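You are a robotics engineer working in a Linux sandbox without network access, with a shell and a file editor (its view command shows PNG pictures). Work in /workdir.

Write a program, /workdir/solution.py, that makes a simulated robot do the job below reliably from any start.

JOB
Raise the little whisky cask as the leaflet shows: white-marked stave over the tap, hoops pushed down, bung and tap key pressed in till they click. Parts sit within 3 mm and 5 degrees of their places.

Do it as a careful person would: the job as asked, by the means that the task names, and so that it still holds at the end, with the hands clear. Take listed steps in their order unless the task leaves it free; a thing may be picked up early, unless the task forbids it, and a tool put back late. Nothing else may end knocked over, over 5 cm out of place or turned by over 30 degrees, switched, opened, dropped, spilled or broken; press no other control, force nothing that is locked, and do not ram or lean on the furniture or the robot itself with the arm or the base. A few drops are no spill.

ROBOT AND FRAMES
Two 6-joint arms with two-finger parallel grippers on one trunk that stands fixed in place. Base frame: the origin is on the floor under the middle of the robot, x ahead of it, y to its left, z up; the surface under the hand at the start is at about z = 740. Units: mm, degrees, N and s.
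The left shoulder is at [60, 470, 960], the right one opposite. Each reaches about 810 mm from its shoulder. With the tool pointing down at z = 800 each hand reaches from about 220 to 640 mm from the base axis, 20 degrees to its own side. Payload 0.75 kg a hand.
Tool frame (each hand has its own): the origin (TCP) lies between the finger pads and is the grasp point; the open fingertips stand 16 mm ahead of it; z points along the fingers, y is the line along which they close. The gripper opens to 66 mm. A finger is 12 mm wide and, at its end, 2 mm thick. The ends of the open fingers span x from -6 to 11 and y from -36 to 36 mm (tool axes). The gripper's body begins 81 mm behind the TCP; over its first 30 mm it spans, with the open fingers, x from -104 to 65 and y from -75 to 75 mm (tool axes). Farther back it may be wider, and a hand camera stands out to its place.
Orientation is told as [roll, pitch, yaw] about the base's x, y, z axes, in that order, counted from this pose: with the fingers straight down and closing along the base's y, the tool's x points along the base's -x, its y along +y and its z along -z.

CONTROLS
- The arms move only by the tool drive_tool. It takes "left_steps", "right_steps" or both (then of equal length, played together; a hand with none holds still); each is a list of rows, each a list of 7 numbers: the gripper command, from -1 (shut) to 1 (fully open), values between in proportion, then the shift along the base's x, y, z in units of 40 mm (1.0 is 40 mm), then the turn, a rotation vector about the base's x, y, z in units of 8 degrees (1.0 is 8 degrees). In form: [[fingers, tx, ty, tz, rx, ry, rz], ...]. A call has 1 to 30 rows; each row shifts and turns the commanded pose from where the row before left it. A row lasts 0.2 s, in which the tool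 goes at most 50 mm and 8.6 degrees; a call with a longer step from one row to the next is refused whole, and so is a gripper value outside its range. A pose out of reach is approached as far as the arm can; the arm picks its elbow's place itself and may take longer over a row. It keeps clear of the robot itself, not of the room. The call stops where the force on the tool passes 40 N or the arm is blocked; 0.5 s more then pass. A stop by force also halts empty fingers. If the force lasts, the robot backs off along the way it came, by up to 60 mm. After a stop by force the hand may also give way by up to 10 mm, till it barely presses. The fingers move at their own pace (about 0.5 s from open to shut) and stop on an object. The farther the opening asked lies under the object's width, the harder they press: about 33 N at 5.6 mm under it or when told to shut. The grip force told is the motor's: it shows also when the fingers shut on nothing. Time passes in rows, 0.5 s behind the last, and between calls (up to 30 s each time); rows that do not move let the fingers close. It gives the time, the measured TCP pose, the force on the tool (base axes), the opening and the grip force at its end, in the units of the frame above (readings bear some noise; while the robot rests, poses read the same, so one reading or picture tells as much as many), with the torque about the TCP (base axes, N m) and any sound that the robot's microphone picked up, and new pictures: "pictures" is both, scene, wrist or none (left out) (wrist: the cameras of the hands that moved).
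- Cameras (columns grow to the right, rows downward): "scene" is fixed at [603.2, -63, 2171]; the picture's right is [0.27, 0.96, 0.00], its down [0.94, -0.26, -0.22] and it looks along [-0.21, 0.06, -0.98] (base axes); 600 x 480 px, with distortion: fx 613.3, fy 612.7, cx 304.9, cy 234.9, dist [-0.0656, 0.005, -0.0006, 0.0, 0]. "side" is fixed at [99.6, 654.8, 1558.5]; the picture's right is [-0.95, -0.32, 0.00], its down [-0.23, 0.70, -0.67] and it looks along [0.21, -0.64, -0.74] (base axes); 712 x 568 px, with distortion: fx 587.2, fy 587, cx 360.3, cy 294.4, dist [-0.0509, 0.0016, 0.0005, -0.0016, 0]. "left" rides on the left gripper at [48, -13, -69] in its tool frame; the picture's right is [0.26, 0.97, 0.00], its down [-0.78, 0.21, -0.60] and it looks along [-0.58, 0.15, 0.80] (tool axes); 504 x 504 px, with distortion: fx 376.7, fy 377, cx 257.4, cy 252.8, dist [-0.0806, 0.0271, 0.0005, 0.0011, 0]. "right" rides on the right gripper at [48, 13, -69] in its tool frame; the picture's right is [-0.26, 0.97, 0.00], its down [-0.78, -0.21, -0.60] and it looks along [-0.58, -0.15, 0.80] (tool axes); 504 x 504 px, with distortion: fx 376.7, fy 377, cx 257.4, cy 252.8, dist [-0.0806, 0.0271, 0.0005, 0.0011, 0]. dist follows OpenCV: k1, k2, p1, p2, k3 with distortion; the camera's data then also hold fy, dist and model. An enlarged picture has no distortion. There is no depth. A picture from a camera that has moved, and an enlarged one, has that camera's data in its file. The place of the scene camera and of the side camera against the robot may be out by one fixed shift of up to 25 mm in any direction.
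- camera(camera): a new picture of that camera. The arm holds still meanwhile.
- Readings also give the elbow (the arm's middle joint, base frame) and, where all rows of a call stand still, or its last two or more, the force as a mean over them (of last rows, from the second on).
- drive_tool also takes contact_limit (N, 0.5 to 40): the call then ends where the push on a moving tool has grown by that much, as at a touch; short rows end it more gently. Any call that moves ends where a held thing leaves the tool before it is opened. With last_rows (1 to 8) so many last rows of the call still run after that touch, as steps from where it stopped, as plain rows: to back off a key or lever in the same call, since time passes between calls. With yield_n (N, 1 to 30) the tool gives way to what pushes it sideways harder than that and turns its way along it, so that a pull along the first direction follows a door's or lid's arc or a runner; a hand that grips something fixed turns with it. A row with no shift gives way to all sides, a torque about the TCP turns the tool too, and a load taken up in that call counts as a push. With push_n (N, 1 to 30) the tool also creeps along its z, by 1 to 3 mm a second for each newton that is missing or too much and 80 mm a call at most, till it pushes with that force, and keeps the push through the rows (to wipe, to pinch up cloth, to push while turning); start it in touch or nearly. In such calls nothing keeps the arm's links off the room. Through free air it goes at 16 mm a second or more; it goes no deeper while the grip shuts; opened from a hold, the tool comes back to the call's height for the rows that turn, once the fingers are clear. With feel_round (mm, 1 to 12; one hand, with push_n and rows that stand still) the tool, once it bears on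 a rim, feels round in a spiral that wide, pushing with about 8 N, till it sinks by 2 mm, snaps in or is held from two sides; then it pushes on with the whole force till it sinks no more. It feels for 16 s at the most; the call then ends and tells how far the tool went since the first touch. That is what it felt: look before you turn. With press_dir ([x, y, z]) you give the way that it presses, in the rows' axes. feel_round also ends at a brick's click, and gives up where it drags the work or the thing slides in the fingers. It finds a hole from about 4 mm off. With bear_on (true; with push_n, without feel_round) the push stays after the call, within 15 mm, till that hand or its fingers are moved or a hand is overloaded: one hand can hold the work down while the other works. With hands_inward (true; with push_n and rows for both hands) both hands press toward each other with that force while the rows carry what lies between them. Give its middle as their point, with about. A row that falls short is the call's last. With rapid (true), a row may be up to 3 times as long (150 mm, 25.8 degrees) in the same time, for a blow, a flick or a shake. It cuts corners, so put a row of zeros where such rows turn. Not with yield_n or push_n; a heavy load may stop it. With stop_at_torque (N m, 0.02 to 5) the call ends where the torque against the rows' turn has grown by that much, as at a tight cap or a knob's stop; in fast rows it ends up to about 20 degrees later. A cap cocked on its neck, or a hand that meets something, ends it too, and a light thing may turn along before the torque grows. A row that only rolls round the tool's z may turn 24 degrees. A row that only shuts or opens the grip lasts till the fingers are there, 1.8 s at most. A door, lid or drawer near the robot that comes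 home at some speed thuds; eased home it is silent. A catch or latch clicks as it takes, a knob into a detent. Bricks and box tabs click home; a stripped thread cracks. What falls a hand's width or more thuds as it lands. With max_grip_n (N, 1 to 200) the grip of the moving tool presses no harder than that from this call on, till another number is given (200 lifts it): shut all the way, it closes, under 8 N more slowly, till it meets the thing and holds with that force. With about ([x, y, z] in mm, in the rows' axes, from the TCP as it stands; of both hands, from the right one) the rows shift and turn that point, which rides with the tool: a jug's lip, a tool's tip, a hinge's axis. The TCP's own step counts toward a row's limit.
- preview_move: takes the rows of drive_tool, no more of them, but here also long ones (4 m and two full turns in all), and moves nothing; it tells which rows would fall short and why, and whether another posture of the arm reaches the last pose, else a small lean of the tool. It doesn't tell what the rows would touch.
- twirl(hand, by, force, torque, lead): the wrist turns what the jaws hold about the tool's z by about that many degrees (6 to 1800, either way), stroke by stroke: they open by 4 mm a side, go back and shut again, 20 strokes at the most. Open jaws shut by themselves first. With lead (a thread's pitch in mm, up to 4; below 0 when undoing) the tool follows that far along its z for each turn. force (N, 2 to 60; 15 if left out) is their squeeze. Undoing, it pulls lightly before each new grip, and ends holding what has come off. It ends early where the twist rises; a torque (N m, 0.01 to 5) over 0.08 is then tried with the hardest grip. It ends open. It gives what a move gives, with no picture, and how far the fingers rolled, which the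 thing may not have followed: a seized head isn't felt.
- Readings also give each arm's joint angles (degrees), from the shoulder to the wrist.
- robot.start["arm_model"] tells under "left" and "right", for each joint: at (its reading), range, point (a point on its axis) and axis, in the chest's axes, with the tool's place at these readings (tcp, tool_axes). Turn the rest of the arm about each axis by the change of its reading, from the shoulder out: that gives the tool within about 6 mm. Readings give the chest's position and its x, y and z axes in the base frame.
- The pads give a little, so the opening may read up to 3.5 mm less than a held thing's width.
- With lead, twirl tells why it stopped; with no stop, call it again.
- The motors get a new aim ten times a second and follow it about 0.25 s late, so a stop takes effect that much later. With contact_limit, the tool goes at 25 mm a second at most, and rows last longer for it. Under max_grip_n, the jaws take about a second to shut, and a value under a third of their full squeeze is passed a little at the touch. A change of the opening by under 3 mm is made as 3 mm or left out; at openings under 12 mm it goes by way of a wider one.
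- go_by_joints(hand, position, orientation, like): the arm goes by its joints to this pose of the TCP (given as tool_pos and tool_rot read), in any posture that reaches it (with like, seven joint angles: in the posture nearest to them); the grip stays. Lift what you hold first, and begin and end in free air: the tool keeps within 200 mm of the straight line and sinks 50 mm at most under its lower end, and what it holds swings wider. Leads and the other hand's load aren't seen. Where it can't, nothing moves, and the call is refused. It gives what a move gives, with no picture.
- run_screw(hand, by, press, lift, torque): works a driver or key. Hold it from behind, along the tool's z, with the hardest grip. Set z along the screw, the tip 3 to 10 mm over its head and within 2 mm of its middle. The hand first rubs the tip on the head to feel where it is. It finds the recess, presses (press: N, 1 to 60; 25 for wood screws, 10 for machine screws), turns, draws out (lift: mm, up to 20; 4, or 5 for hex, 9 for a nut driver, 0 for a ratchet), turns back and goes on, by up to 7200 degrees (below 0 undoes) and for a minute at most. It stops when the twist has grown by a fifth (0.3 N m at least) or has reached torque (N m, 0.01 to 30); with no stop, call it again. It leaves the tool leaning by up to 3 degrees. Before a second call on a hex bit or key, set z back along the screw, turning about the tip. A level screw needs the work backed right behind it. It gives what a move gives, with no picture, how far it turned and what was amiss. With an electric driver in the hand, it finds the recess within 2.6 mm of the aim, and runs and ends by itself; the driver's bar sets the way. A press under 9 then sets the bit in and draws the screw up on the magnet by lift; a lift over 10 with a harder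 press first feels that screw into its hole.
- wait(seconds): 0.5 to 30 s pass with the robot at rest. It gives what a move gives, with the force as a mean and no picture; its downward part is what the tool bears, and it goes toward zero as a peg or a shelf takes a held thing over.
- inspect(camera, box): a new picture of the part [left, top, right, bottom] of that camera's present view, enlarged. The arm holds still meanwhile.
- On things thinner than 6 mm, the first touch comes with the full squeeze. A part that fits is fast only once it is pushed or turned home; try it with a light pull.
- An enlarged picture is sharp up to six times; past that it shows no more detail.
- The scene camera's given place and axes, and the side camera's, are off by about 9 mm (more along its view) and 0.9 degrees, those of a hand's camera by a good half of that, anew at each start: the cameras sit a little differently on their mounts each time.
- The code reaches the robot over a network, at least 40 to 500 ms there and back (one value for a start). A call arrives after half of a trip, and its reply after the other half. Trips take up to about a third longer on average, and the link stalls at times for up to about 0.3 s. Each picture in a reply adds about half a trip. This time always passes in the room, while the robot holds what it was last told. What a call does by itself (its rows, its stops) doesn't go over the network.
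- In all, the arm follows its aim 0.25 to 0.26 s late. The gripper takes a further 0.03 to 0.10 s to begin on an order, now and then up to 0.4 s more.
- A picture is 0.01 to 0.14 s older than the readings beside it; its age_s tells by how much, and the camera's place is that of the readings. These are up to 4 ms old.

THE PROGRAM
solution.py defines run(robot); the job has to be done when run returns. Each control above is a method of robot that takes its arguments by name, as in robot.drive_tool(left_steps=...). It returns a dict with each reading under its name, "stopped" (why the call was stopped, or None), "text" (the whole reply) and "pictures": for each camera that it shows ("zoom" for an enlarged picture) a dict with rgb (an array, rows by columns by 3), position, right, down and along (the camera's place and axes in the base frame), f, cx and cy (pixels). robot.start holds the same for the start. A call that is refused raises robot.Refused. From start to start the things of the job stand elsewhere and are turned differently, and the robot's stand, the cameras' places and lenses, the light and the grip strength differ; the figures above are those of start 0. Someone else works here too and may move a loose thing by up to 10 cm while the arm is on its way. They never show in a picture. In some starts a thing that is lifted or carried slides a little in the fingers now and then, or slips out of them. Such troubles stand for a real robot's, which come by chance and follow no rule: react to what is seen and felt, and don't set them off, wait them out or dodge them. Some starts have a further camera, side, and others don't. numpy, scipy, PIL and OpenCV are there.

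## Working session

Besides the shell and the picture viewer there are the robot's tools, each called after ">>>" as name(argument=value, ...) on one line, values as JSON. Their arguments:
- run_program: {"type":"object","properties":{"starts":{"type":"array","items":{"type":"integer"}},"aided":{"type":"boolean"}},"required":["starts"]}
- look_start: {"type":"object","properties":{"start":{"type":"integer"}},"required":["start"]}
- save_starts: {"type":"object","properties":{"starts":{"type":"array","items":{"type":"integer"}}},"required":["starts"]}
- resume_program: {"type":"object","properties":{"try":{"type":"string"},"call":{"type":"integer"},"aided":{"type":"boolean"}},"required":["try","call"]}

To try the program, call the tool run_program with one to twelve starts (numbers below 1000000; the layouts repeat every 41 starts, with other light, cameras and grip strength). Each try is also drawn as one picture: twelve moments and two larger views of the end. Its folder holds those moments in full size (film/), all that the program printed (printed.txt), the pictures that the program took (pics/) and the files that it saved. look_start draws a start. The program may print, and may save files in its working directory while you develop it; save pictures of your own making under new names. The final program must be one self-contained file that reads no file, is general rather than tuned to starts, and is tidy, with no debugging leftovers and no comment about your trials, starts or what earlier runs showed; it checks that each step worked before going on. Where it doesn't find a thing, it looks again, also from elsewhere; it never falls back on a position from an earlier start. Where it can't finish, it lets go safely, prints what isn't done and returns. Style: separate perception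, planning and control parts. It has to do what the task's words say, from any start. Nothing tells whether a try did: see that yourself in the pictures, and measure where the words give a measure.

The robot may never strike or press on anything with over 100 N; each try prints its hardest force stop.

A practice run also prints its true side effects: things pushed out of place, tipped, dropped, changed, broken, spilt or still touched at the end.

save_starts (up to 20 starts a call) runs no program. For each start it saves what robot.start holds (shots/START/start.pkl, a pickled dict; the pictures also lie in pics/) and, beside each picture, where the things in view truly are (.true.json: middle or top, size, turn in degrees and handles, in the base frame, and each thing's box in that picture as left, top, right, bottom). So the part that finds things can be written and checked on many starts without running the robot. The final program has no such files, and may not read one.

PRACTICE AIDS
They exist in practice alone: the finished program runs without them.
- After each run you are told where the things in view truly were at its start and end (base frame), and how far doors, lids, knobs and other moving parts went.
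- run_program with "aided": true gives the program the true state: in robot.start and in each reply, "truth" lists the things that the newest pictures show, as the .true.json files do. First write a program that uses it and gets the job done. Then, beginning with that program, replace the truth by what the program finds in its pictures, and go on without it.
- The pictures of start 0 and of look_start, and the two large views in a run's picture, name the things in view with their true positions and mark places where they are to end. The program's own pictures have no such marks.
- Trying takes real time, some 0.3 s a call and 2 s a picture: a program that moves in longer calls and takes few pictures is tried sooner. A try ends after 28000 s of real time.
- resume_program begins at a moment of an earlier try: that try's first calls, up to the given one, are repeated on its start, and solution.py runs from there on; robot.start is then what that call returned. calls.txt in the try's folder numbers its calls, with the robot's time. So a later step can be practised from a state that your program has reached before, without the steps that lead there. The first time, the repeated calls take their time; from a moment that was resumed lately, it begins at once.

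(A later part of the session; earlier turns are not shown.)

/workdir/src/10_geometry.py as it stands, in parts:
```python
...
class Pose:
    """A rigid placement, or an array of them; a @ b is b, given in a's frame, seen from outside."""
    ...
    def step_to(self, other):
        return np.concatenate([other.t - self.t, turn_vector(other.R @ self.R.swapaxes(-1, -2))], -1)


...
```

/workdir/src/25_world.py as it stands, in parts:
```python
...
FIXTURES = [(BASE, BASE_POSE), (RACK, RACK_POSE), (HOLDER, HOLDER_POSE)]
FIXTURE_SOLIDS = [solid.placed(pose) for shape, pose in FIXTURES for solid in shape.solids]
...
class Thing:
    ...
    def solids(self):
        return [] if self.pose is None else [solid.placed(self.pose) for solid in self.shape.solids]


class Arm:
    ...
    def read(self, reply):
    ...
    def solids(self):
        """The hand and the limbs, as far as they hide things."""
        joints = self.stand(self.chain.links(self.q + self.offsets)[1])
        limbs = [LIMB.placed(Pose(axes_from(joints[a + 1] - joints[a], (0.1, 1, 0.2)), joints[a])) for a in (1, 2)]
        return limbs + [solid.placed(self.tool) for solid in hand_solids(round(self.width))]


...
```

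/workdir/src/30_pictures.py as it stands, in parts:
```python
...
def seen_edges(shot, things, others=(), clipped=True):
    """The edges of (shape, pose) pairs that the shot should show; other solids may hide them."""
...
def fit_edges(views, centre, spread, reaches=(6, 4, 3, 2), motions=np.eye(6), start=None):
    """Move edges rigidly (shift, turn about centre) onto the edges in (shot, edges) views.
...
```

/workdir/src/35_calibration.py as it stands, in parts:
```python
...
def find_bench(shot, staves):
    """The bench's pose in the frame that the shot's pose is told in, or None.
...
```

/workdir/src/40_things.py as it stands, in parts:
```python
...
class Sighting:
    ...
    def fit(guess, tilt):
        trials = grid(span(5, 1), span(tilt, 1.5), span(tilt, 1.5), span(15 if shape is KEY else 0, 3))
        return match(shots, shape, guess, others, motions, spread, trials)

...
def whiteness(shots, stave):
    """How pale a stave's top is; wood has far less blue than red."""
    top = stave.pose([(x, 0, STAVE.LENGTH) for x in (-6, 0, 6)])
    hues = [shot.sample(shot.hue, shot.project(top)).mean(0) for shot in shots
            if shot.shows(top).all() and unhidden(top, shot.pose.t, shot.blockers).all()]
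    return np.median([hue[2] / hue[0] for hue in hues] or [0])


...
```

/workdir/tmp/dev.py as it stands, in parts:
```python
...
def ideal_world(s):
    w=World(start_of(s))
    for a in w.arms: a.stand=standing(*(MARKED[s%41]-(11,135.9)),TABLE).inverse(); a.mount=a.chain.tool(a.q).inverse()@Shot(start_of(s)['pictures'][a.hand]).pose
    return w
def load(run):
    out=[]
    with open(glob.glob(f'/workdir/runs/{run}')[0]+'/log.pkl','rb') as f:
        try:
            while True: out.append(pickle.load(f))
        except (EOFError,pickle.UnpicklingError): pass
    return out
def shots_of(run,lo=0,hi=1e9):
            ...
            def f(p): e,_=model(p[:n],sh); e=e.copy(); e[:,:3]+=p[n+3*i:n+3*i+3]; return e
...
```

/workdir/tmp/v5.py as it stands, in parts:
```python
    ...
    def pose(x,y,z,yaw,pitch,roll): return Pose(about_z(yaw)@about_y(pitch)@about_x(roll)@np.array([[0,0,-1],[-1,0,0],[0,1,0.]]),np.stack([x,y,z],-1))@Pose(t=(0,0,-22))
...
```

View /workdir/tmp/a.png

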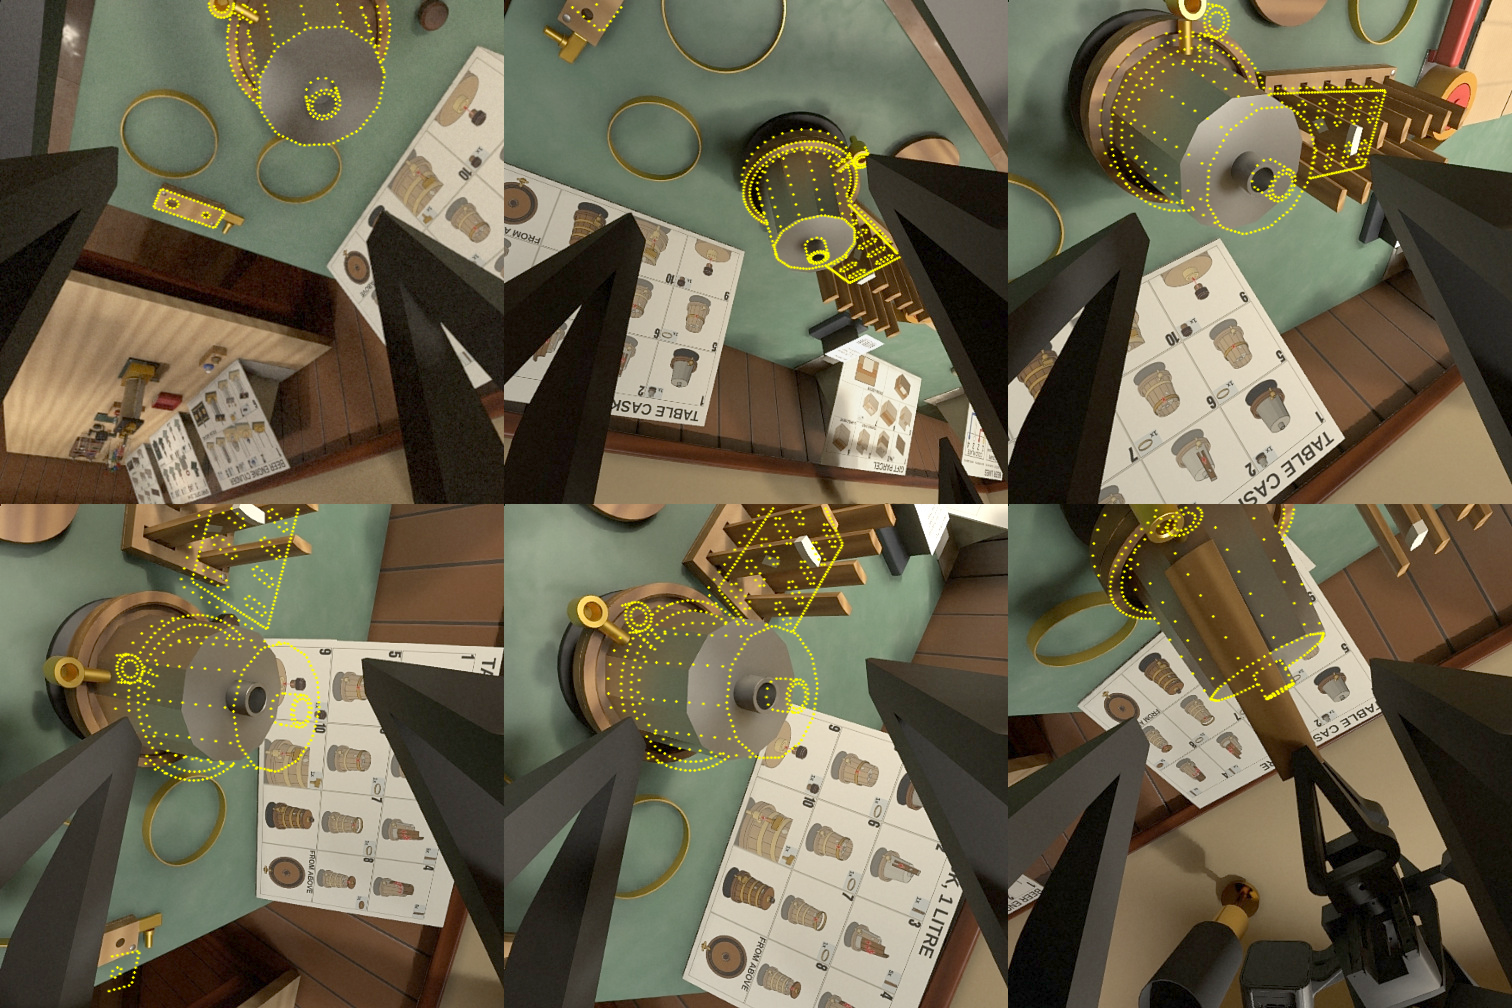

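```bash
cd /workdir && cat src/35_calibration.py; sed -n '/^def locate_camera/,$p' src/30_pictures.py
```

```text
# ======================================================================================
# Perception: finding the bench, and calibrating the arms on it
# ======================================================================================

def find_bench(shot, staves):
    """The bench's pose in the frame that the shot's pose is told in, or None.

    The liner's round top is looked for all over the table.  The rim under it then tells how the
    camera is tilted, and the tap and the rack tell how the bench is turned.
    """
    told = shot.pose
    top = np.vstack([circle(48.7, BASE.TOP, 40), circle(11.8, BASE.NECK, 10), circle(9.0, BASE.NECK, 8)])
    pixels = grid(np.arange(30, 480, 3), np.arange(30, 480, 3))
    centres = np.vstack([shot.on_level(pixels, BASE.TOP + doubt) for doubt in (-25, 0, 25)])
    centres = centres[np.linalg.norm(centres - told.t, axis=1) < 700]
    scores, _ = edge_scores(shot, top, Pose().shifted(centres - BASE.TOP * EZ), 2.0)
    things, best = FIXTURES + [(stave.shape, stave.pose) for stave in staves], (0.5, None)
    for centre in centres[peaks(scores, shot.project(centres), 30, 4)]:
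        shot.pose = told
        bench = Pose(t=centre - BASE.TOP * EZ)
        fit = fit_edges([(shot, np.c_[bench(top[:, :3]), top[:, 3:]])], centre, (20, 20, 20), (6, 4, 3), np.eye(6)[:3])
        bench, centre = bench.shifted(fit.step), centre + fit.step
        rim = np.vstack([circle(77.1, BASE.RIM, 60), circle(68.7, BASE.RIM, 60), circle(77.1, 46.6, 60)])
        rim = rim[unhidden(rim[:, :3], bench.local(told.t), BASE.solids)]
        tilted = bench.turned(grid(span(9, 0.75), span(9, 0.75), [0]), centre)
        bench = tilted[edge_scores(shot, rim, tilted, 1.5)[0].argmax()]
        turns = []
        for yaw in range(0, 360, 20):
            shot.pose = (bench @ standing(0, 0, 0, yaw)).inverse() @ told
            edges, near = seen_edges(shot, things, clipped=False)[::3], span(10, 0.5)
            score = edge_scores(shot, edges, Pose().turned(np.outer(near, EZ), 0), 2.0)[0]
            turns.append((score.max(), yaw + near[score.argmax()]))
        for _, yaw in sorted(turns)[:-3:-1]:
            shot.pose = (bench @ standing(0, 0, 0, yaw)).inverse() @ told
            fit = locate_camera(shot, things, (), (15, 15, 15, 3, 3, 3), 12)
            if fit.count > 300 and fit.support > best[0]:
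                best = fit.support, told @ shot.pose.inverse()
        if best[1] is not None:
            break
    shot.pose = told
    return best[1]


def root_of(information):
    values, vectors = np.linalg.eigh(information)
    return (vectors * np.sqrt(np.maximum(values, 0))).T


def loosened(information, slack):
    """What is left of the information if the value itself wanders by the slack."""
    return np.linalg.solve(np.eye(len(slack)) + information * np.square(slack), information)


class Calibration:
    """Fits an arm's joint offsets, camera mount and stand to all its sightings of the bench."""
    OFFSET_SPREAD = np.array([2, 1.5, 2, 4, 3, 4.0])

    def __init__(self, arm):
        self.arm, self.sightings, self.mounts, self.covariance = arm, [], [], 100 * np.eye(18)

    def see_fingers(self, shot):
        mount, fit = find_mount(shot, self.arm.chain.tool(self.arm.q), self.arm.width)
        if fit.support > 0.5 or not self.mounts:
            self.mounts.append((mount, loosened(fit.information, [0.2] * 3 + [0.1] * 3) + np.diag([0.005] * 3 + [1.0] * 3)))
            if not self.sightings:
                self.arm.mount = mount

    def see_bench(self, camera, information):
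        self.sightings.append((self.arm.q, camera, root_of(loosened(information, [0.25] * 3 + [0.04] * 3))))
        for _ in range(4 if len(self.sightings) < 6 else 2):
            self.improve()

    def sensitivity(self, q):
        """The camera's poses in these postures, and their steps for a step of each unknown."""
        arm = self.arm
        tools = arm.tool_at(q)
        cameras = tools @ arm.mount
        J = np.zeros((len(q), 6, 18))
        J[:, :, :6] = np.kron(np.eye(2), arm.stand.R) @ arm.chain.jacobian(q + arm.offsets, arm.stand.local(cameras.t))
        J[:, :3, 6:9] = J[:, 3:, 9:12] = tools.R
        J[:, :, 12:] = np.eye(6)
        J[:, :3, 15:] = np.cross(np.eye(3), cameras.t[:, None]).swapaxes(1, 2) * RAD
        return cameras, J

    def doubt(self, q):
        """About how far off (mm) things in front of the camera may seem in these postures."""
        J = self.sensitivity(np.atleast_2d(q))[1] * np.array([1, 1, 1, 3, 3, 3])[:, None]
        return np.sqrt((J @ self.covariance * J).sum((1, 2)))

    def improve(self):
        arm = self.arm
        q, seen, roots = zip(*self.sightings)
        cameras, J = self.sensitivity(np.array(q))
        misses = rotated(np.array(roots), cameras.step_to(Pose.stack(seen)))
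        sizes = np.linalg.norm(misses, axis=1)
        weights = 1 / np.hypot(1, sizes / max(3.0, 2 * np.median(sizes) if len(q) > 5 else 1e9))
        rows, targets = list(np.array(roots) @ J * weights[:, None, None]), list(misses * weights[:, None])
        for mount, information in self.mounts:
            rows.append(root_of(information) @ np.eye(18)[6:12])
            targets.append(root_of(information) @ arm.mount.step_to(mount))
        rows += [np.eye(18)[:6] / self.OFFSET_SPREAD[:, None], np.eye(18)[14:17] / [[1.5], [0.15], [0.15]]]
        level = np.r_[arm.stand.inverse().t[2] - TABLE, np.cross(arm.stand.R[:, 2], EZ)[:2] / RAD]
        targets += [-arm.offsets / self.OFFSET_SPREAD, level / [1.5, 0.15, 0.15]]
        rows = np.vstack(rows)
        self.covariance = np.linalg.inv(rows.T @ rows)
        step = self.covariance @ rows.T @ np.concatenate(targets)
        arm.offsets, arm.mount = arm.offsets + step[:6], arm.mount.moved(step[6:12])
        arm.stand = arm.stand.turned(step[15:], 0).shifted(step[12:15])
def locate_camera(shot, things, others, spread, search):
    """Correct the shot's pose by things whose places are known; search is the doubt in pixels."""
    before, starts = shot.pose, [np.zeros(6)]
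    if search > 5:
        edges = seen_edges(shot, things, others, clipped=False)
        pixels = shot.project(edges[:, :3])
        edges = edges[(pixels > -search).all(1) & (pixels < shot.size + search).all(1)]
        if len(edges) < 20:
            return Fit(np.zeros(6), np.zeros((6, 6)), 0.0, 0)
        edges = edges[::max(1, len(edges) // 220)]
        variants = list(itertools.product((-5, -2.5, 0, 2.5, 5), (0.96, 1, 1.04))) if search > 25 else [(0, 1.0)]
        shifts = best_shifts(shot, edges, search, 2.0 if search > 25 else 1.3, 4 if search > 25 else 1, variants)
        starts += [step_to_pixels(shot, edges[:, :3], moved, before.t, spread) for _, moved in shifts]
    fits = []
    for step in starts:
        for reaches in ((7, 5, 4) if search > 25 else (5, 4), (3, 2, 2)):
            shot.pose = camera_after(before, step)
            edges = seen_edges(shot, things, others)
            shot.pose = before
            fit = fit_edges([(shot, edges)], before.t, spread, reaches, start=step)
            step = fit.step
        fits.append(fit)
    best = max(fits, key=lambda fit: fit.support * np.sqrt(fit.count) - 0.1 * length(fit.step / spread) ** 2)
    shot.pose = camera_after(before, best.step)
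    return best


def camera_after(camera, step):
    """The camera's pose if the things seem moved by this step about the camera's place."""
    R = turn(step[3:]).T
    return Pose(R @ camera.R, camera.t - R @ step[:3])


def cover_fingers(shot, tool, width):
    for side, blade in zip((-1, 1), finger_solids(width)[::2]):
        root = [finger_point(x, d, z, side, width) for x, z in ((-30, -50), (22, -38), (25, -52)) for d in (6, 30)]
        shot.cover(tool(blade.corners), 3)
        shot.cover(tool(np.vstack([blade.corners[4:], root])), 4)


def find_mount(shot, tool, width):
    """The camera's pose in the tool's frame, from the outline of the fingers; and the fit."""
    told = shot.pose
    shot.pose = nominal = tool.inverse() @ told
    edges = finger_edges(width)
    shifts = np.array(list(itertools.product(np.arange(-16, 16.1), np.arange(-14, 14.1), np.arange(-14, 14.1, 2))))
    pixels = shot.project(edges[None, ::2, :3] + shifts[:, None])
    inside = (pixels > 0).all(2) & (pixels < shot.size - 1).all(2)
    grain = shot.sample(shot.grain(2.0), pixels)
    score = ((grain * doubled(shot.edge_normals(edges[::2])[1])).sum(2) * inside).sum(1)
    fit = fit_edges([(shot, edges)], nominal.t, (7, 7, 7, 0.5, 0.5, 0.5), (8, 6, 4, 3, 2, 2), start=np.r_[shifts[score.argmax()], 0, 0, 0])
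    shot.pose = told
    return camera_after(nominal, fit.step), fit
```

```bash
cd /workdir && sed -n '/^def seen_edges/,/^Fit/p' src/30_pictures.py; cat > tmp/c10.py <<'E'
exec(open('/workdir/tmp/dev.py').read())
import itertools
def early(run,hi):
    out=[]
    with open(f'/workdir/runs/{run}/log.pkl','rb') as f:
        while True:
            k=pickle.load(f)
            if k[1]>hi: return out
            out.append(k)
if __name__=='__main__':
  w=ideal_world(0); st=[(s.shape,s.pose) for s in w.staves]; sol=[x for s in w.staves for x in s.solids()]+FIXTURE_SOLIDS
  for d in sorted(glob.glob('/workdir/runs/02[012]_*')):
    r=os.path.basename(d); hi=int([l for l in open(d+'/log.txt') if 'LEAFLET' in l][0].split()[0]); load=lambda run:early(run,min(hi,17)); o=''
    for sh in shots_of(r):
        o+=f' |{sh.d["hand"][0]}{"" if sh.d["ok"] else "X"}'
        for g in (FIXTURES[:1],FIXTURES[1:]+st):
            e=seen_edges(sh,g,sol); f=fit_edges([(sh,e)],sh.pose.t,[.01]*6,(2,)); o+=' %.0f/%d'%(100*f.support,f.count)
    print(r[-7:],o)
E
timeout 550 python tmp/c10.py
```

```text
def seen_edges(shot, things, others=(), clipped=True):
    """The edges of (shape, pose) pairs that the shot should show; other solids may hide them."""
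    eye = shot.pose.t
    edges = np.vstack([moved_edges(pose, shape.edges(pose.local(eye))) for shape, pose in things])
    if clipped:
        edges = edges[shot.shows(edges[:, :3])]
    edges = edges[np.abs((unit(edges[:, :3] - eye) * edges[:, 3:]).sum(1)) < 0.995]
    edges = edges[unhidden(edges[:, :3], eye, [s.placed(pose) for shape, pose in things for s in shape.solids])]
    return edges[unhidden(edges[:, :3], eye, [*others, *shot.blockers], 0.8)]


class Fit:
    """The outcome of fitting edges: a step along the allowed motions, and how well it is known."""

    def __init__(self, step, information, support, count):
        self.step, self.information, self.support, self.count = step, information, support, count


def edge_equations(shot, edges, centre, move, reach):
    """Per edge found near where the moved edges show: its pixels for each motion, and its offset."""
    R = turn(move[3:])
    arms = (edges[:, :3] - centre) @ R.T
    moved = np.c_[arms + centre + move[:3], edges[:, 3:] @ R.T]
    pixels, normals = shot.edge_normals(moved)
    offset, found = shot.find_edges(pixels, normals, reach)
    per_mm = np.stack([((shot.project(moved[:, :3] + 0.01 * e) - pixels) * normals).sum(1) * 100 for e in np.eye(3)], 1)
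    return np.c_[per_mm, np.cross(arms, per_mm) * RAD, offset][found & shot.shows(moved[:, :3])]


def fit_edges(views, centre, spread, reaches=(6, 4, 3, 2), motions=np.eye(6), start=None):
    """Move edges rigidly (shift, turn about centre) onto the edges in (shot, edges) views.

    The move is a mix of the rows of motions, each expected within its spread.
    """
    views = [(shot, edges) for shot, edges in views if len(edges) >= 6]
    count = sum(len(edges) for _, edges in views)
    prior = np.diag(1 / np.asarray(spread, float) ** 2)
    step = np.zeros(len(motions)) if start is None else np.array(start, float)
    information, support = 0 * prior, 0.0
    for reach in reaches if views else ():
        equations = np.vstack([edge_equations(shot, edges, centre, step @ motions, reach) for shot, edges in views])
        J, offset, change = equations[:, :6] @ motions.T, equations[:, 6], np.zeros(len(step))
        for scale in (reach, reach / 2, reach / 3, reach / 4, reach / 4):
            weight = 1 / (1 + ((offset - J @ change) / scale) ** 2) ** 2 / max(1.0, np.sqrt(len(offset)) / 4)
            information = J.T @ (J * weight[:, None])
            change = np.linalg.solve(information + prior, J.T @ (weight * offset) - prior @ step)
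        step = step + change
        support = float((np.abs(offset - J @ change) < 1.0).sum()) / count
    return Fit(step, information, support, count)


def edge_scores(shot, edges, poses, blur):
    """For many poses of these edges: how well they lie along the picture's, and how many are in view."""
    if not len(edges):
        return np.zeros((2, len(poses.t)))
    scores, counts = [], []
    for first in range(0, len(poses.t), 2000):
        seen = shot.pose.inverse() @ poses[first:first + 2000]
        local = seen(edges[:, :3]).astype(np.float32)
        ways = (edges[:, 3:] @ seen.R.swapaxes(-1, -2)).astype(np.float32)
        along = unit(ways[..., :2] * local[..., 2:] - local[..., :2] * ways[..., 2:])
        pixels = shot.image_of(local)
        inside = (pixels > 2).all(-1) & (pixels < shot.size - 3).all(-1) & (shot.sample(shot.free, pixels) > 0)
        scores.append(-((shot.sample(shot.grain(blur), pixels) * doubled(along)).sum(-1) * inside).sum(-1))
        counts.append(inside.sum(-1))
    return np.concatenate(scores), np.concatenate(counts)


def peaks(scores, features, apart, count):
    """The indices of the best scores whose features lie well apart."""
    scores, best = scores.copy(), []
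    for _ in range(count):
        best.append(int(scores.argmax()))
        scores[np.linalg.norm(features - features[best[-1]], axis=1) < apart] = -1e9
    return best


def best_shifts(shot, edges, reach, blur, count, variants=((0, 1.0),)):
    """Slide the edges' image over the picture, also turned and scaled: the best (score, pixels)."""
    pixels, normals = shot.edge_normals(edges)
    middle, pad = pixels.mean(0), 3 * reach
    grain = cv2.copyMakeBorder(shot.grain(blur), pad, pad, pad, pad, cv2.BORDER_CONSTANT)
    planes = [np.ascontiguousarray(grain[..., k]) for k in (0, 1)]
    results = []
    for angle, scale in variants:
        R = about_z(angle)[:2, :2]
        varied = (pixels - middle) @ R.T * scale + middle
        score = np.zeros((2 * reach + 1, 2 * reach + 1), np.float32)
        for (x, y), weights in zip(np.round(varied).astype(int) + pad, doubled(normals @ R.T).tolist()):
            if reach <= x < grain.shape[1] - reach and reach <= y < grain.shape[0] - reach:
                for plane, weight in zip(planes, weights):
                    score += weight * plane[y - reach:y + reach + 1, x - reach:x + reach + 1]
        for _ in range(count):
            y, x = np.unravel_index(score.argmax(), score.shape)
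            results.append((float(score[y, x]) / len(edges), varied + (x - reach, y - reach)))
            score[max(y - 5, 0):y + 6, max(x - 5, 0):x + 6] = -1e9
    return sorted(results, key=lambda result: -result[0])[:count]


def step_to_pixels(shot, points, pixels, centre, spread, motions=np.eye(6)):
    """The mix of motions that brings the points' image to these pixels."""
    def image(step):
        move = step @ motions
        return shot.project((points - centre) @ turn(move[3:]).T + centre + move[:3]).ravel()
    step, prior = np.zeros(len(motions)), np.diag(1 / np.asarray(spread, float) ** 2)
    for _ in range(3):
        now = image(step)
        J = np.stack([(image(step + 0.01 * e) - now) * 100 for e in np.eye(len(step))], 1)
        weight = 1 / len(points)
        step = step + np.linalg.solve(weight * J.T @ J + prior, weight * J.T @ (pixels.ravel() - now) - prior @ step)
    return step


def locate_camera(shot, things, others, spread, search):
    """Correct the shot's pose by things whose places are known; search is the doubt in pixels."""
    before, starts = shot.pose, [np.zeros(6)]
    if search > 5:
        edges = seen_edges(shot, things, others, clipped=False)
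        pixels = shot.project(edges[:, :3])
        edges = edges[(pixels > -search).all(1) & (pixels < shot.size + search).all(1)]
        if len(edges) < 20:
            return Fit(np.zeros(6), np.zeros((6, 6)), 0.0, 0)
        edges = edges[::max(1, len(edges) // 220)]
        variants = list(itertools.product((-5, -2.5, 0, 2.5, 5), (0.96, 1, 1.04))) if search > 25 else [(0, 1.0)]
        shifts = best_shifts(shot, edges, search, 2.0 if search > 25 else 1.3, 4 if search > 25 else 1, variants)
        starts += [step_to_pixels(shot, edges[:, :3], moved, before.t, spread) for _, moved in shifts]
    fits = []
    for step in starts:
        for reaches in ((7, 5, 4) if search > 25 else (5, 4), (3, 2, 2)):
            shot.pose = camera_after(before, step)
            edges = seen_edges(shot, things, others)
            shot.pose = before
            fit = fit_edges([(shot, edges)], before.t, spread, reaches, start=step)
            step = fit.step
        fits.append(fit)
    best = max(fits, key=lambda fit: fit.support * np.sqrt(fit.count) - 0.1 * length(fit.step / spread) ** 2)
    shot.pose = camera_after(before, best.step)
    return best


def camera_after(camera, step):
    """The camera's pose if the things seem moved by this step about the camera's place."""
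    R = turn(step[3:]).T
    return Pose(R @ camera.R, camera.t - R @ step[:3])


def cover_fingers(shot, tool, width):
    for side, blade in zip((-1, 1), finger_solids(width)[::2]):
        root = [finger_point(x, d, z, side, width) for x, z in ((-30, -50), (22, -38), (25, -52)) for d in (6, 30)]
        shot.cover(tool(blade.corners), 3)
        shot.cover(tool(np.vstack([blade.corners[4:], root])), 4)


def find_mount(shot, tool, width):
    """The camera's pose in the tool's frame, from the outline of the fingers; and the fit."""
    told = shot.pose
    shot.pose = nominal = tool.inverse() @ told
    edges = finger_edges(width)
    shifts = np.array(list(itertools.product(np.arange(-16, 16.1), np.arange(-14, 14.1), np.arange(-14, 14.1, 2))))
    pixels = shot.project(edges[None, ::2, :3] + shifts[:, None])
    inside = (pixels > 0).all(2) & (pixels < shot.size - 1).all(2)
    grain = shot.sample(shot.grain(2.0), pixels)
    score = ((grain * doubled(shot.edge_normals(edges[::2])[1])).sum(2) * inside).sum(1)
    fit = fit_edges([(shot, edges)], nominal.t, (7, 7, 7, 0.5, 0.5, 0.5), (8, 6, 4, 3, 2, 2), start=np.r_[shifts[score.argmax()], 0, 0, 0])
    shot.pose = told
    return camera_after(nominal, fit.step), fit


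_start0  |l 50/10 0/0 |r 100/10 0/0 |r 0/0 0/0 |r 50/8 0/0 |r 90/10 0/0 |r 0/0 0/0
_start1  |l 0/0 0/0 |r 90/10 0/0 |r 60/10 0/0 |r 0/0 0/0 |r 40/10 0/0 |r 0/0 0/0
start10  |l 0/9 0/0 |r 67/9 0/0 |r 100/10 0/0 |r 70/10 0/0 |r 100/7 0/0 |l 67/9 0/0 |l 0/0 0/0
start11  |l 0/10 0/0 |r 90/10 0/0 |r 56/9 0/0 |r 0/0 0/0 |r 90/10 0/0 |l 80/10 0/0
start12  |l 40/10 0/0 |r 100/10 0/0 |r 70/10 0/0 |r 90/10 0/0
_start3  |l 30/10 0/0 |r 80/10 0/0 |r 100/10 0/0 |r 80/10 0/0
start32  |l 0/6 0/0 |r 70/10 0/0 |r 50/10 0/0 |r 0/0 0/0 |r 0/0 0/0 |r 44/9 0/0 |l 80/10 0/0
_start4  |l 30/10 0/0 |r 50/10 0/0 |r 70/10 0/0 |r 0/0 0/0 |r 50/8 0/0
_start5  |l 30/10 0/0 |r 90/10 0/0 |r 100/10 0/0 |r 60/10 0/0 |r 86/7 0/0
_start7  |l 10/10 0/0 |r 0/10 0/0 |r 80/10 0/0 |r 0/0 0/0 |r 50/8 0/0 |l 40/10 0/0 |l 70/10 0/0
_start8  |l 20/10 0/0 |r 100/10 0/0 |r 90/10 0/0 |r 50/8 0/0 |r 17/6 0/0
_start9  |l 10/10 0/0 |r 70/10 0/0 |r 33/6 0/0 |r 0/0 0/0 |r 22/9 0/0 |l 90/10 0/0
start12  |l 30/10 0/0 |r 100/10 0/0 |r 70/10 0/0 |r 70/10 0/0
start13  |l 75/8 0/0 |r 56/9 0/0 |r 100/9 0/0 |r 60/10 0/0
start14  |l 33/9 0/0 |r 80/10 0/0 |r 90/10 0/0 |r 0/0 0/0 |r 0/7 0/0 |l 40/10 0/0
start15  |l 20/10 0/0 |r 89/9 0/0 |r 89/9 0/0 |r 0/0 0/0 |r 14/7 0/0 |l 60/10 0/0
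start16  |l 0/10 0/0 |r 78/9 0/0 |r 100/10 0/0 |r 0/7 0/0 |r 62/8 0/0 |r 50/6 0/0 |l 67/9 0/0
start17  |l 70/10 0/0 |r 90/10 0/0 |r 100/6 0/0 |r 70/10 0/0 |r 67/6 0/0 |l 50/10 0/0
start18  |l 50/10 0/0 |r 100/10 0/0 |r 78/9 0/0 |r 0/0 0/0 |r 29/7 0/0 |l 50/10 0/0
start19  |l 0/9 0/0 |r 60/10 0/0 |r 50/10 0/0 |r 0/0 0/0 |r 50/8 0/0 |l 80/10 0/0 |l 0/0 0/0
start20  |l 10/10 0/0 |r 40/10 0/0 |r 50/10 0/0 |r 80/10 0/0 |r 0/0 0/0 |r 100/7 0/0 |l 80/10 0/0
start22  |l 22/9 0/0 |r 60/10 0/0 |r 0/0 0/0 |r 57/7 0/0 |r 100/8 0/0 |r 100/6 0/0
_start6  |l 10/10 0/0 |r 78/9 0/0 |r 50/10 0/0 |r 80/10 0/0 |r 0/0 0/0 |l 70/10 0/0 |l 0/0 0/0
_start9  |l 30/10 0/0 |r 90/10 0/0 |r 100/10 0/0 |r 50/10 0/0 |r 25/8 0/0 |l 90/10 0/0
start23  |l 0/9 0/0 |r 100/10 0/0 |rX 20/10 0/0 |r 100/10 0/0 |rX 0/8 0/0 |rX 0/9 0/0
start24  |l 20/10 0/0 |r 70/10 0/0 |r 50/10 0/0 |r 0/0 0/0 |r 33/9 0/0 |l 70/10 0/0
start25  |l 30/10 0/0 |r 11/9 0/0 |r 80/10 0/0 |r 0/0 0/0 |r 100/10 0/0 |l 80/10 0/0 |l 50/8 0/0
start26  |l 0/10 0/0 |r 100/10 0/0 |r 100/10 0/0 |r 80/10 0/0 |r 100/7 0/0
start27  |l 20/10 0/0 |r 78/9 0/0 |r 62/8 0/0 |r 0/0 0/0 |r 100/10 0/0 |l 50/10 0/0 |l 62/8 0/0
start28  |l 60/10 0/0 |r 44/9 0/0 |r 11/9 0/0 |r 0/0 0/0 |r 38/8 0/0 |l 80/10 0/0 |l 44/9 0/0
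start29  |l 50/10 0/0 |r 90/10 0/0 |r 100/10 0/0 |r 0/0 0/0 |r 0/0 0/0 |l 70/10 0/0 |l 50/8 0/0
start30  |l 50/10 0/0 |r 100/10 0/0 |r 100/10 0/0 |r 0/0 0/0
start31  |l 10/10 0/0 |r 11/9 0/0 |r 56/9 0/0 |r 10/10 0/0 |r 0/0 0/0 |l 80/10 0/0 |l 62/8 0/0
start33  |l 22/9 0/0 |r 78/9 0/0 |r 70/10 0/0 |r 62/8 0/0 |r 90/10 0/0 |l 50/10 0/0 |l 50/8 0/0
start34  |l 11/9 0/0 |r 10/10 0/0 |r 20/10 0/0 |r 0/9 0/0 |r 38/8 0/0 |r 0/0 0/0 |l 70/10 0/0
start35  |l 30/10 0/0 |r 100/10 0/0 |r 100/10 0/0 |r 0/0 0/0 |r 0/7 0/0 |l 50/10 0/0
```

```bash
cd /workdir && cat > tmp/c10.py <<'E'
exec(open('/workdir/tmp/dev.py').read())
def early(run,hi):
    out=[]
    with open(f'/workdir/runs/{run}/log.pkl','rb') as f:
        while True:
            k=pickle.load(f)
            if k[1]>hi: return out
            out.append(k)
w=ideal_world(0); st=[(s.shape,s.pose) for s in w.staves]
def first_shots(pat,hi=17):
    global load
    for d in sorted(glob.glob(f'/workdir/runs/{pat}')):
        r=os.path.basename(d); h=int([l for l in open(d+'/log.txt') if 'LEAFLET' in l][0].split()[0]); load=lambda run:early(run,min(h,hi))
        yield r,shots_of(r)
def parts(sh):
    e=seen_edges(sh,FIXTURES+st); far=np.linalg.norm(e[:,:2],axis=1)>80
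    return [(lambda f:(f.support,f.count))(fit_edges([(sh,e[m])],sh.pose.t,[.01]*6,(2,))) for m in (~far,far)]
if __name__=='__main__':
  A=[]
  for r,S in first_shots('02[012]_*'):
    for k,sh in enumerate(S):
        (a,b),(c,d)=parts(sh)
        if '23' in r or (k<2 and (c<0.6 or d<100 or a<0.6)): print(r,sh.n,sh.d['hand'][0],sh.d['ok'],'%.2f %d %.2f %d'%(a,b,c,d))
        if '23' not in r: A.append((k,a,b,c,d))
  A=np.array(A)
  for m in (A[:,0]==0,A[:,0]==1,A[:,0]>1): print(np.percentile(A[m,1:],[0,10,50,100],axis=0).T.round(2).tolist())
E
timeout 550 python tmp/c10.py
```

```text
020_start11 5 l True 0.76 255 0.95 94
021_start18 5 l True 0.81 265 0.98 89
022_start23 5 l True 0.83 237 1.00 80
022_start23 9 r True 0.56 337 0.50 537
022_start23 11 r False 0.27 320 0.39 426
022_start23 13 r True 0.78 322 0.59 281
022_start23 15 r False 0.18 312 0.15 395
022_start23 17 r False 0.14 294 0.24 477
022_start27 3 l True 0.82 257 0.99 83
022_start29 3 l True 0.87 312 1.00 85
[[0.76, 0.82, 0.86, 0.91], [243.0, 275.4, 315.0, 332.0], [0.66, 0.88, 0.93, 1.0], [83.0, 100.0, 327.0, 766.0]]
[[0.82, 0.86, 0.89, 0.93], [312.0, 320.8, 325.0, 339.0], [0.67, 0.79, 0.85, 0.93], [218.0, 349.8, 529.0, 638.0]]
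[[0.78, 0.85, 0.89, 0.95], [230.0, 266.8, 308.5, 335.0], [0.73, 0.82, 0.88, 0.96], [144.0, 253.1, 395.0, 688.0]]
```

```bash
cd /workdir && cat > tmp/c11.py <<'E'
exec(open('/workdir/tmp/c10.py').read().split("if __name__")[0])
o=[]
for r,S in first_shots('02[012]_*',60):
    S=[s for s in S[2:] if s.d['ok']]; v=np.array([whiteness(S,s) for s in w.staves]); o.append('%.2f/%.2f/%.2f'%(v[0],v[1:].max(),v.min()))
print(' '.join(o))
sh=list(first_shots('022_start23'))[0][1][1]; sh.pose=Pose(*sh.d['told']); sh.blockers=[]
src=open('/workdir/src/35_calibration.py').read().replace("            if fit.count > 300","            print(centre,yaw,_,fit.support,fit.count)\n            if fit.count > 300").replace('[:-3:-1]','[:-7:-1]').replace('(0.5, None)','(0.66, None)'); exec(src)
t0=time.time(); b=find_bench(sh,w.staves); print(b and Pose().step_to(b),time.time()-t0)
E
timeout 550 python tmp/c11.py
```

```text
0.80/0.48/0.37 0.77/0.41/0.37 0.75/0.44/0.36 0.86/0.48/0.39 0.72/0.42/0.34 0.82/0.45/0.37 0.84/0.45/0.36 0.77/0.47/0.35 0.80/0.41/0.37 0.80/0.43/0.00 0.76/0.47/0.36 0.73/0.44/0.30 0.72/0.43/0.33 0.77/0.43/0.37 0.82/0.51/0.39 0.79/0.48/0.38 0.76/0.45/0.34 0.76/0.47/0.37 0.80/0.41/0.29 0.75/0.45/0.36 0.82/0.43/0.38 0.93/0.54/0.37 0.81/0.45/0.38 0.76/0.46/0.34 0.82/0.49/0.33 0.85/0.46/0.00 0.84/0.45/0.39 0.79/0.46/0.37 0.82/0.46/0.37 0.77/0.40/0.00 0.77/0.48/0.34 0.84/0.53/0.41 0.87/0.45/0.36 0.79/0.50/0.38 0.73/0.40/0.33 0.93/0.41/0.36
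[ 22.48 -12.34 151.8 ] -6.5 100.34882278138718 0.4813953488372093 860
[ 22.48 -12.34 151.8 ] 331.5 63.86439651812804 0.4078061911170929 743
[ 22.48 -12.34 151.8 ] 18.5 53.929824187381186 0.4547008547008547 585
[ 22.48 -12.34 151.8 ] 124.0 52.40704865607442 0.34512195121951217 820
[ 22.48 -12.34 151.8 ] 291.5 51.7786914997895 0.3333333333333333 939
[ 22.48 -12.34 151.8 ] 289.0 51.59144854531303 0.3392116182572614 964
[  26.41 -229.5   139.58] 11.0 15.972174235709335 0.2364341085271318 1032
[  26.41 -229.5   139.58] 345.0 15.408513756469429 0.19627085377821393 1019
[  26.41 -229.5   139.58] 276.0 14.381017472228036 0.2401685393258427 712
[  26.41 -229.5   139.58] 10.0 14.338408137941556 0.2237093690248566 1046
[  26.41 -229.5   139.58] 223.5 13.489994302539703 0.1649269311064718 479
[  26.41 -229.5   139.58] 204.5 13.200455517332864 0.20323325635103925 433
[239.2  167.28 142.43] 73.5 36.5606949973494 0.3643122676579926 807
[239.2  167.28 142.43] 62.5 27.778883310573583 0.3048128342245989 748
[239.2  167.28 142.43] 299.0 27.43939352417693 0.2736732570239334 961
[239.2  167.28 142.43] 144.5 26.519495597749994 0.2484689413823272 1143
[239.2  167.28 142.43] 49.5 26.251973065310825 0.3404977375565611 884
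[239.2  167.28 142.43] 94.0 23.064957736102635 0.2762557077625571 876
[154.52 184.74 139.06] 318.5 22.816140230053335 0.36883116883116884 770
[154.52 184.74 139.06] 302.0 22.370088663540532 0.27991218441273324 911
[154.52 184.74 139.06] 282.5 22.31397753092364 0.2676200204290092 979
[154.52 184.74 139.06] 270.0 19.22622967391733 0.2513426423200859 931
[154.52 184.74 139.06] 345.5 18.32264972186263 0.34178610804851156 907
[154.52 184.74 139.06] 10.0 18.252338431783684 0.3242603550295858 845
None 2.2693800926208496
```

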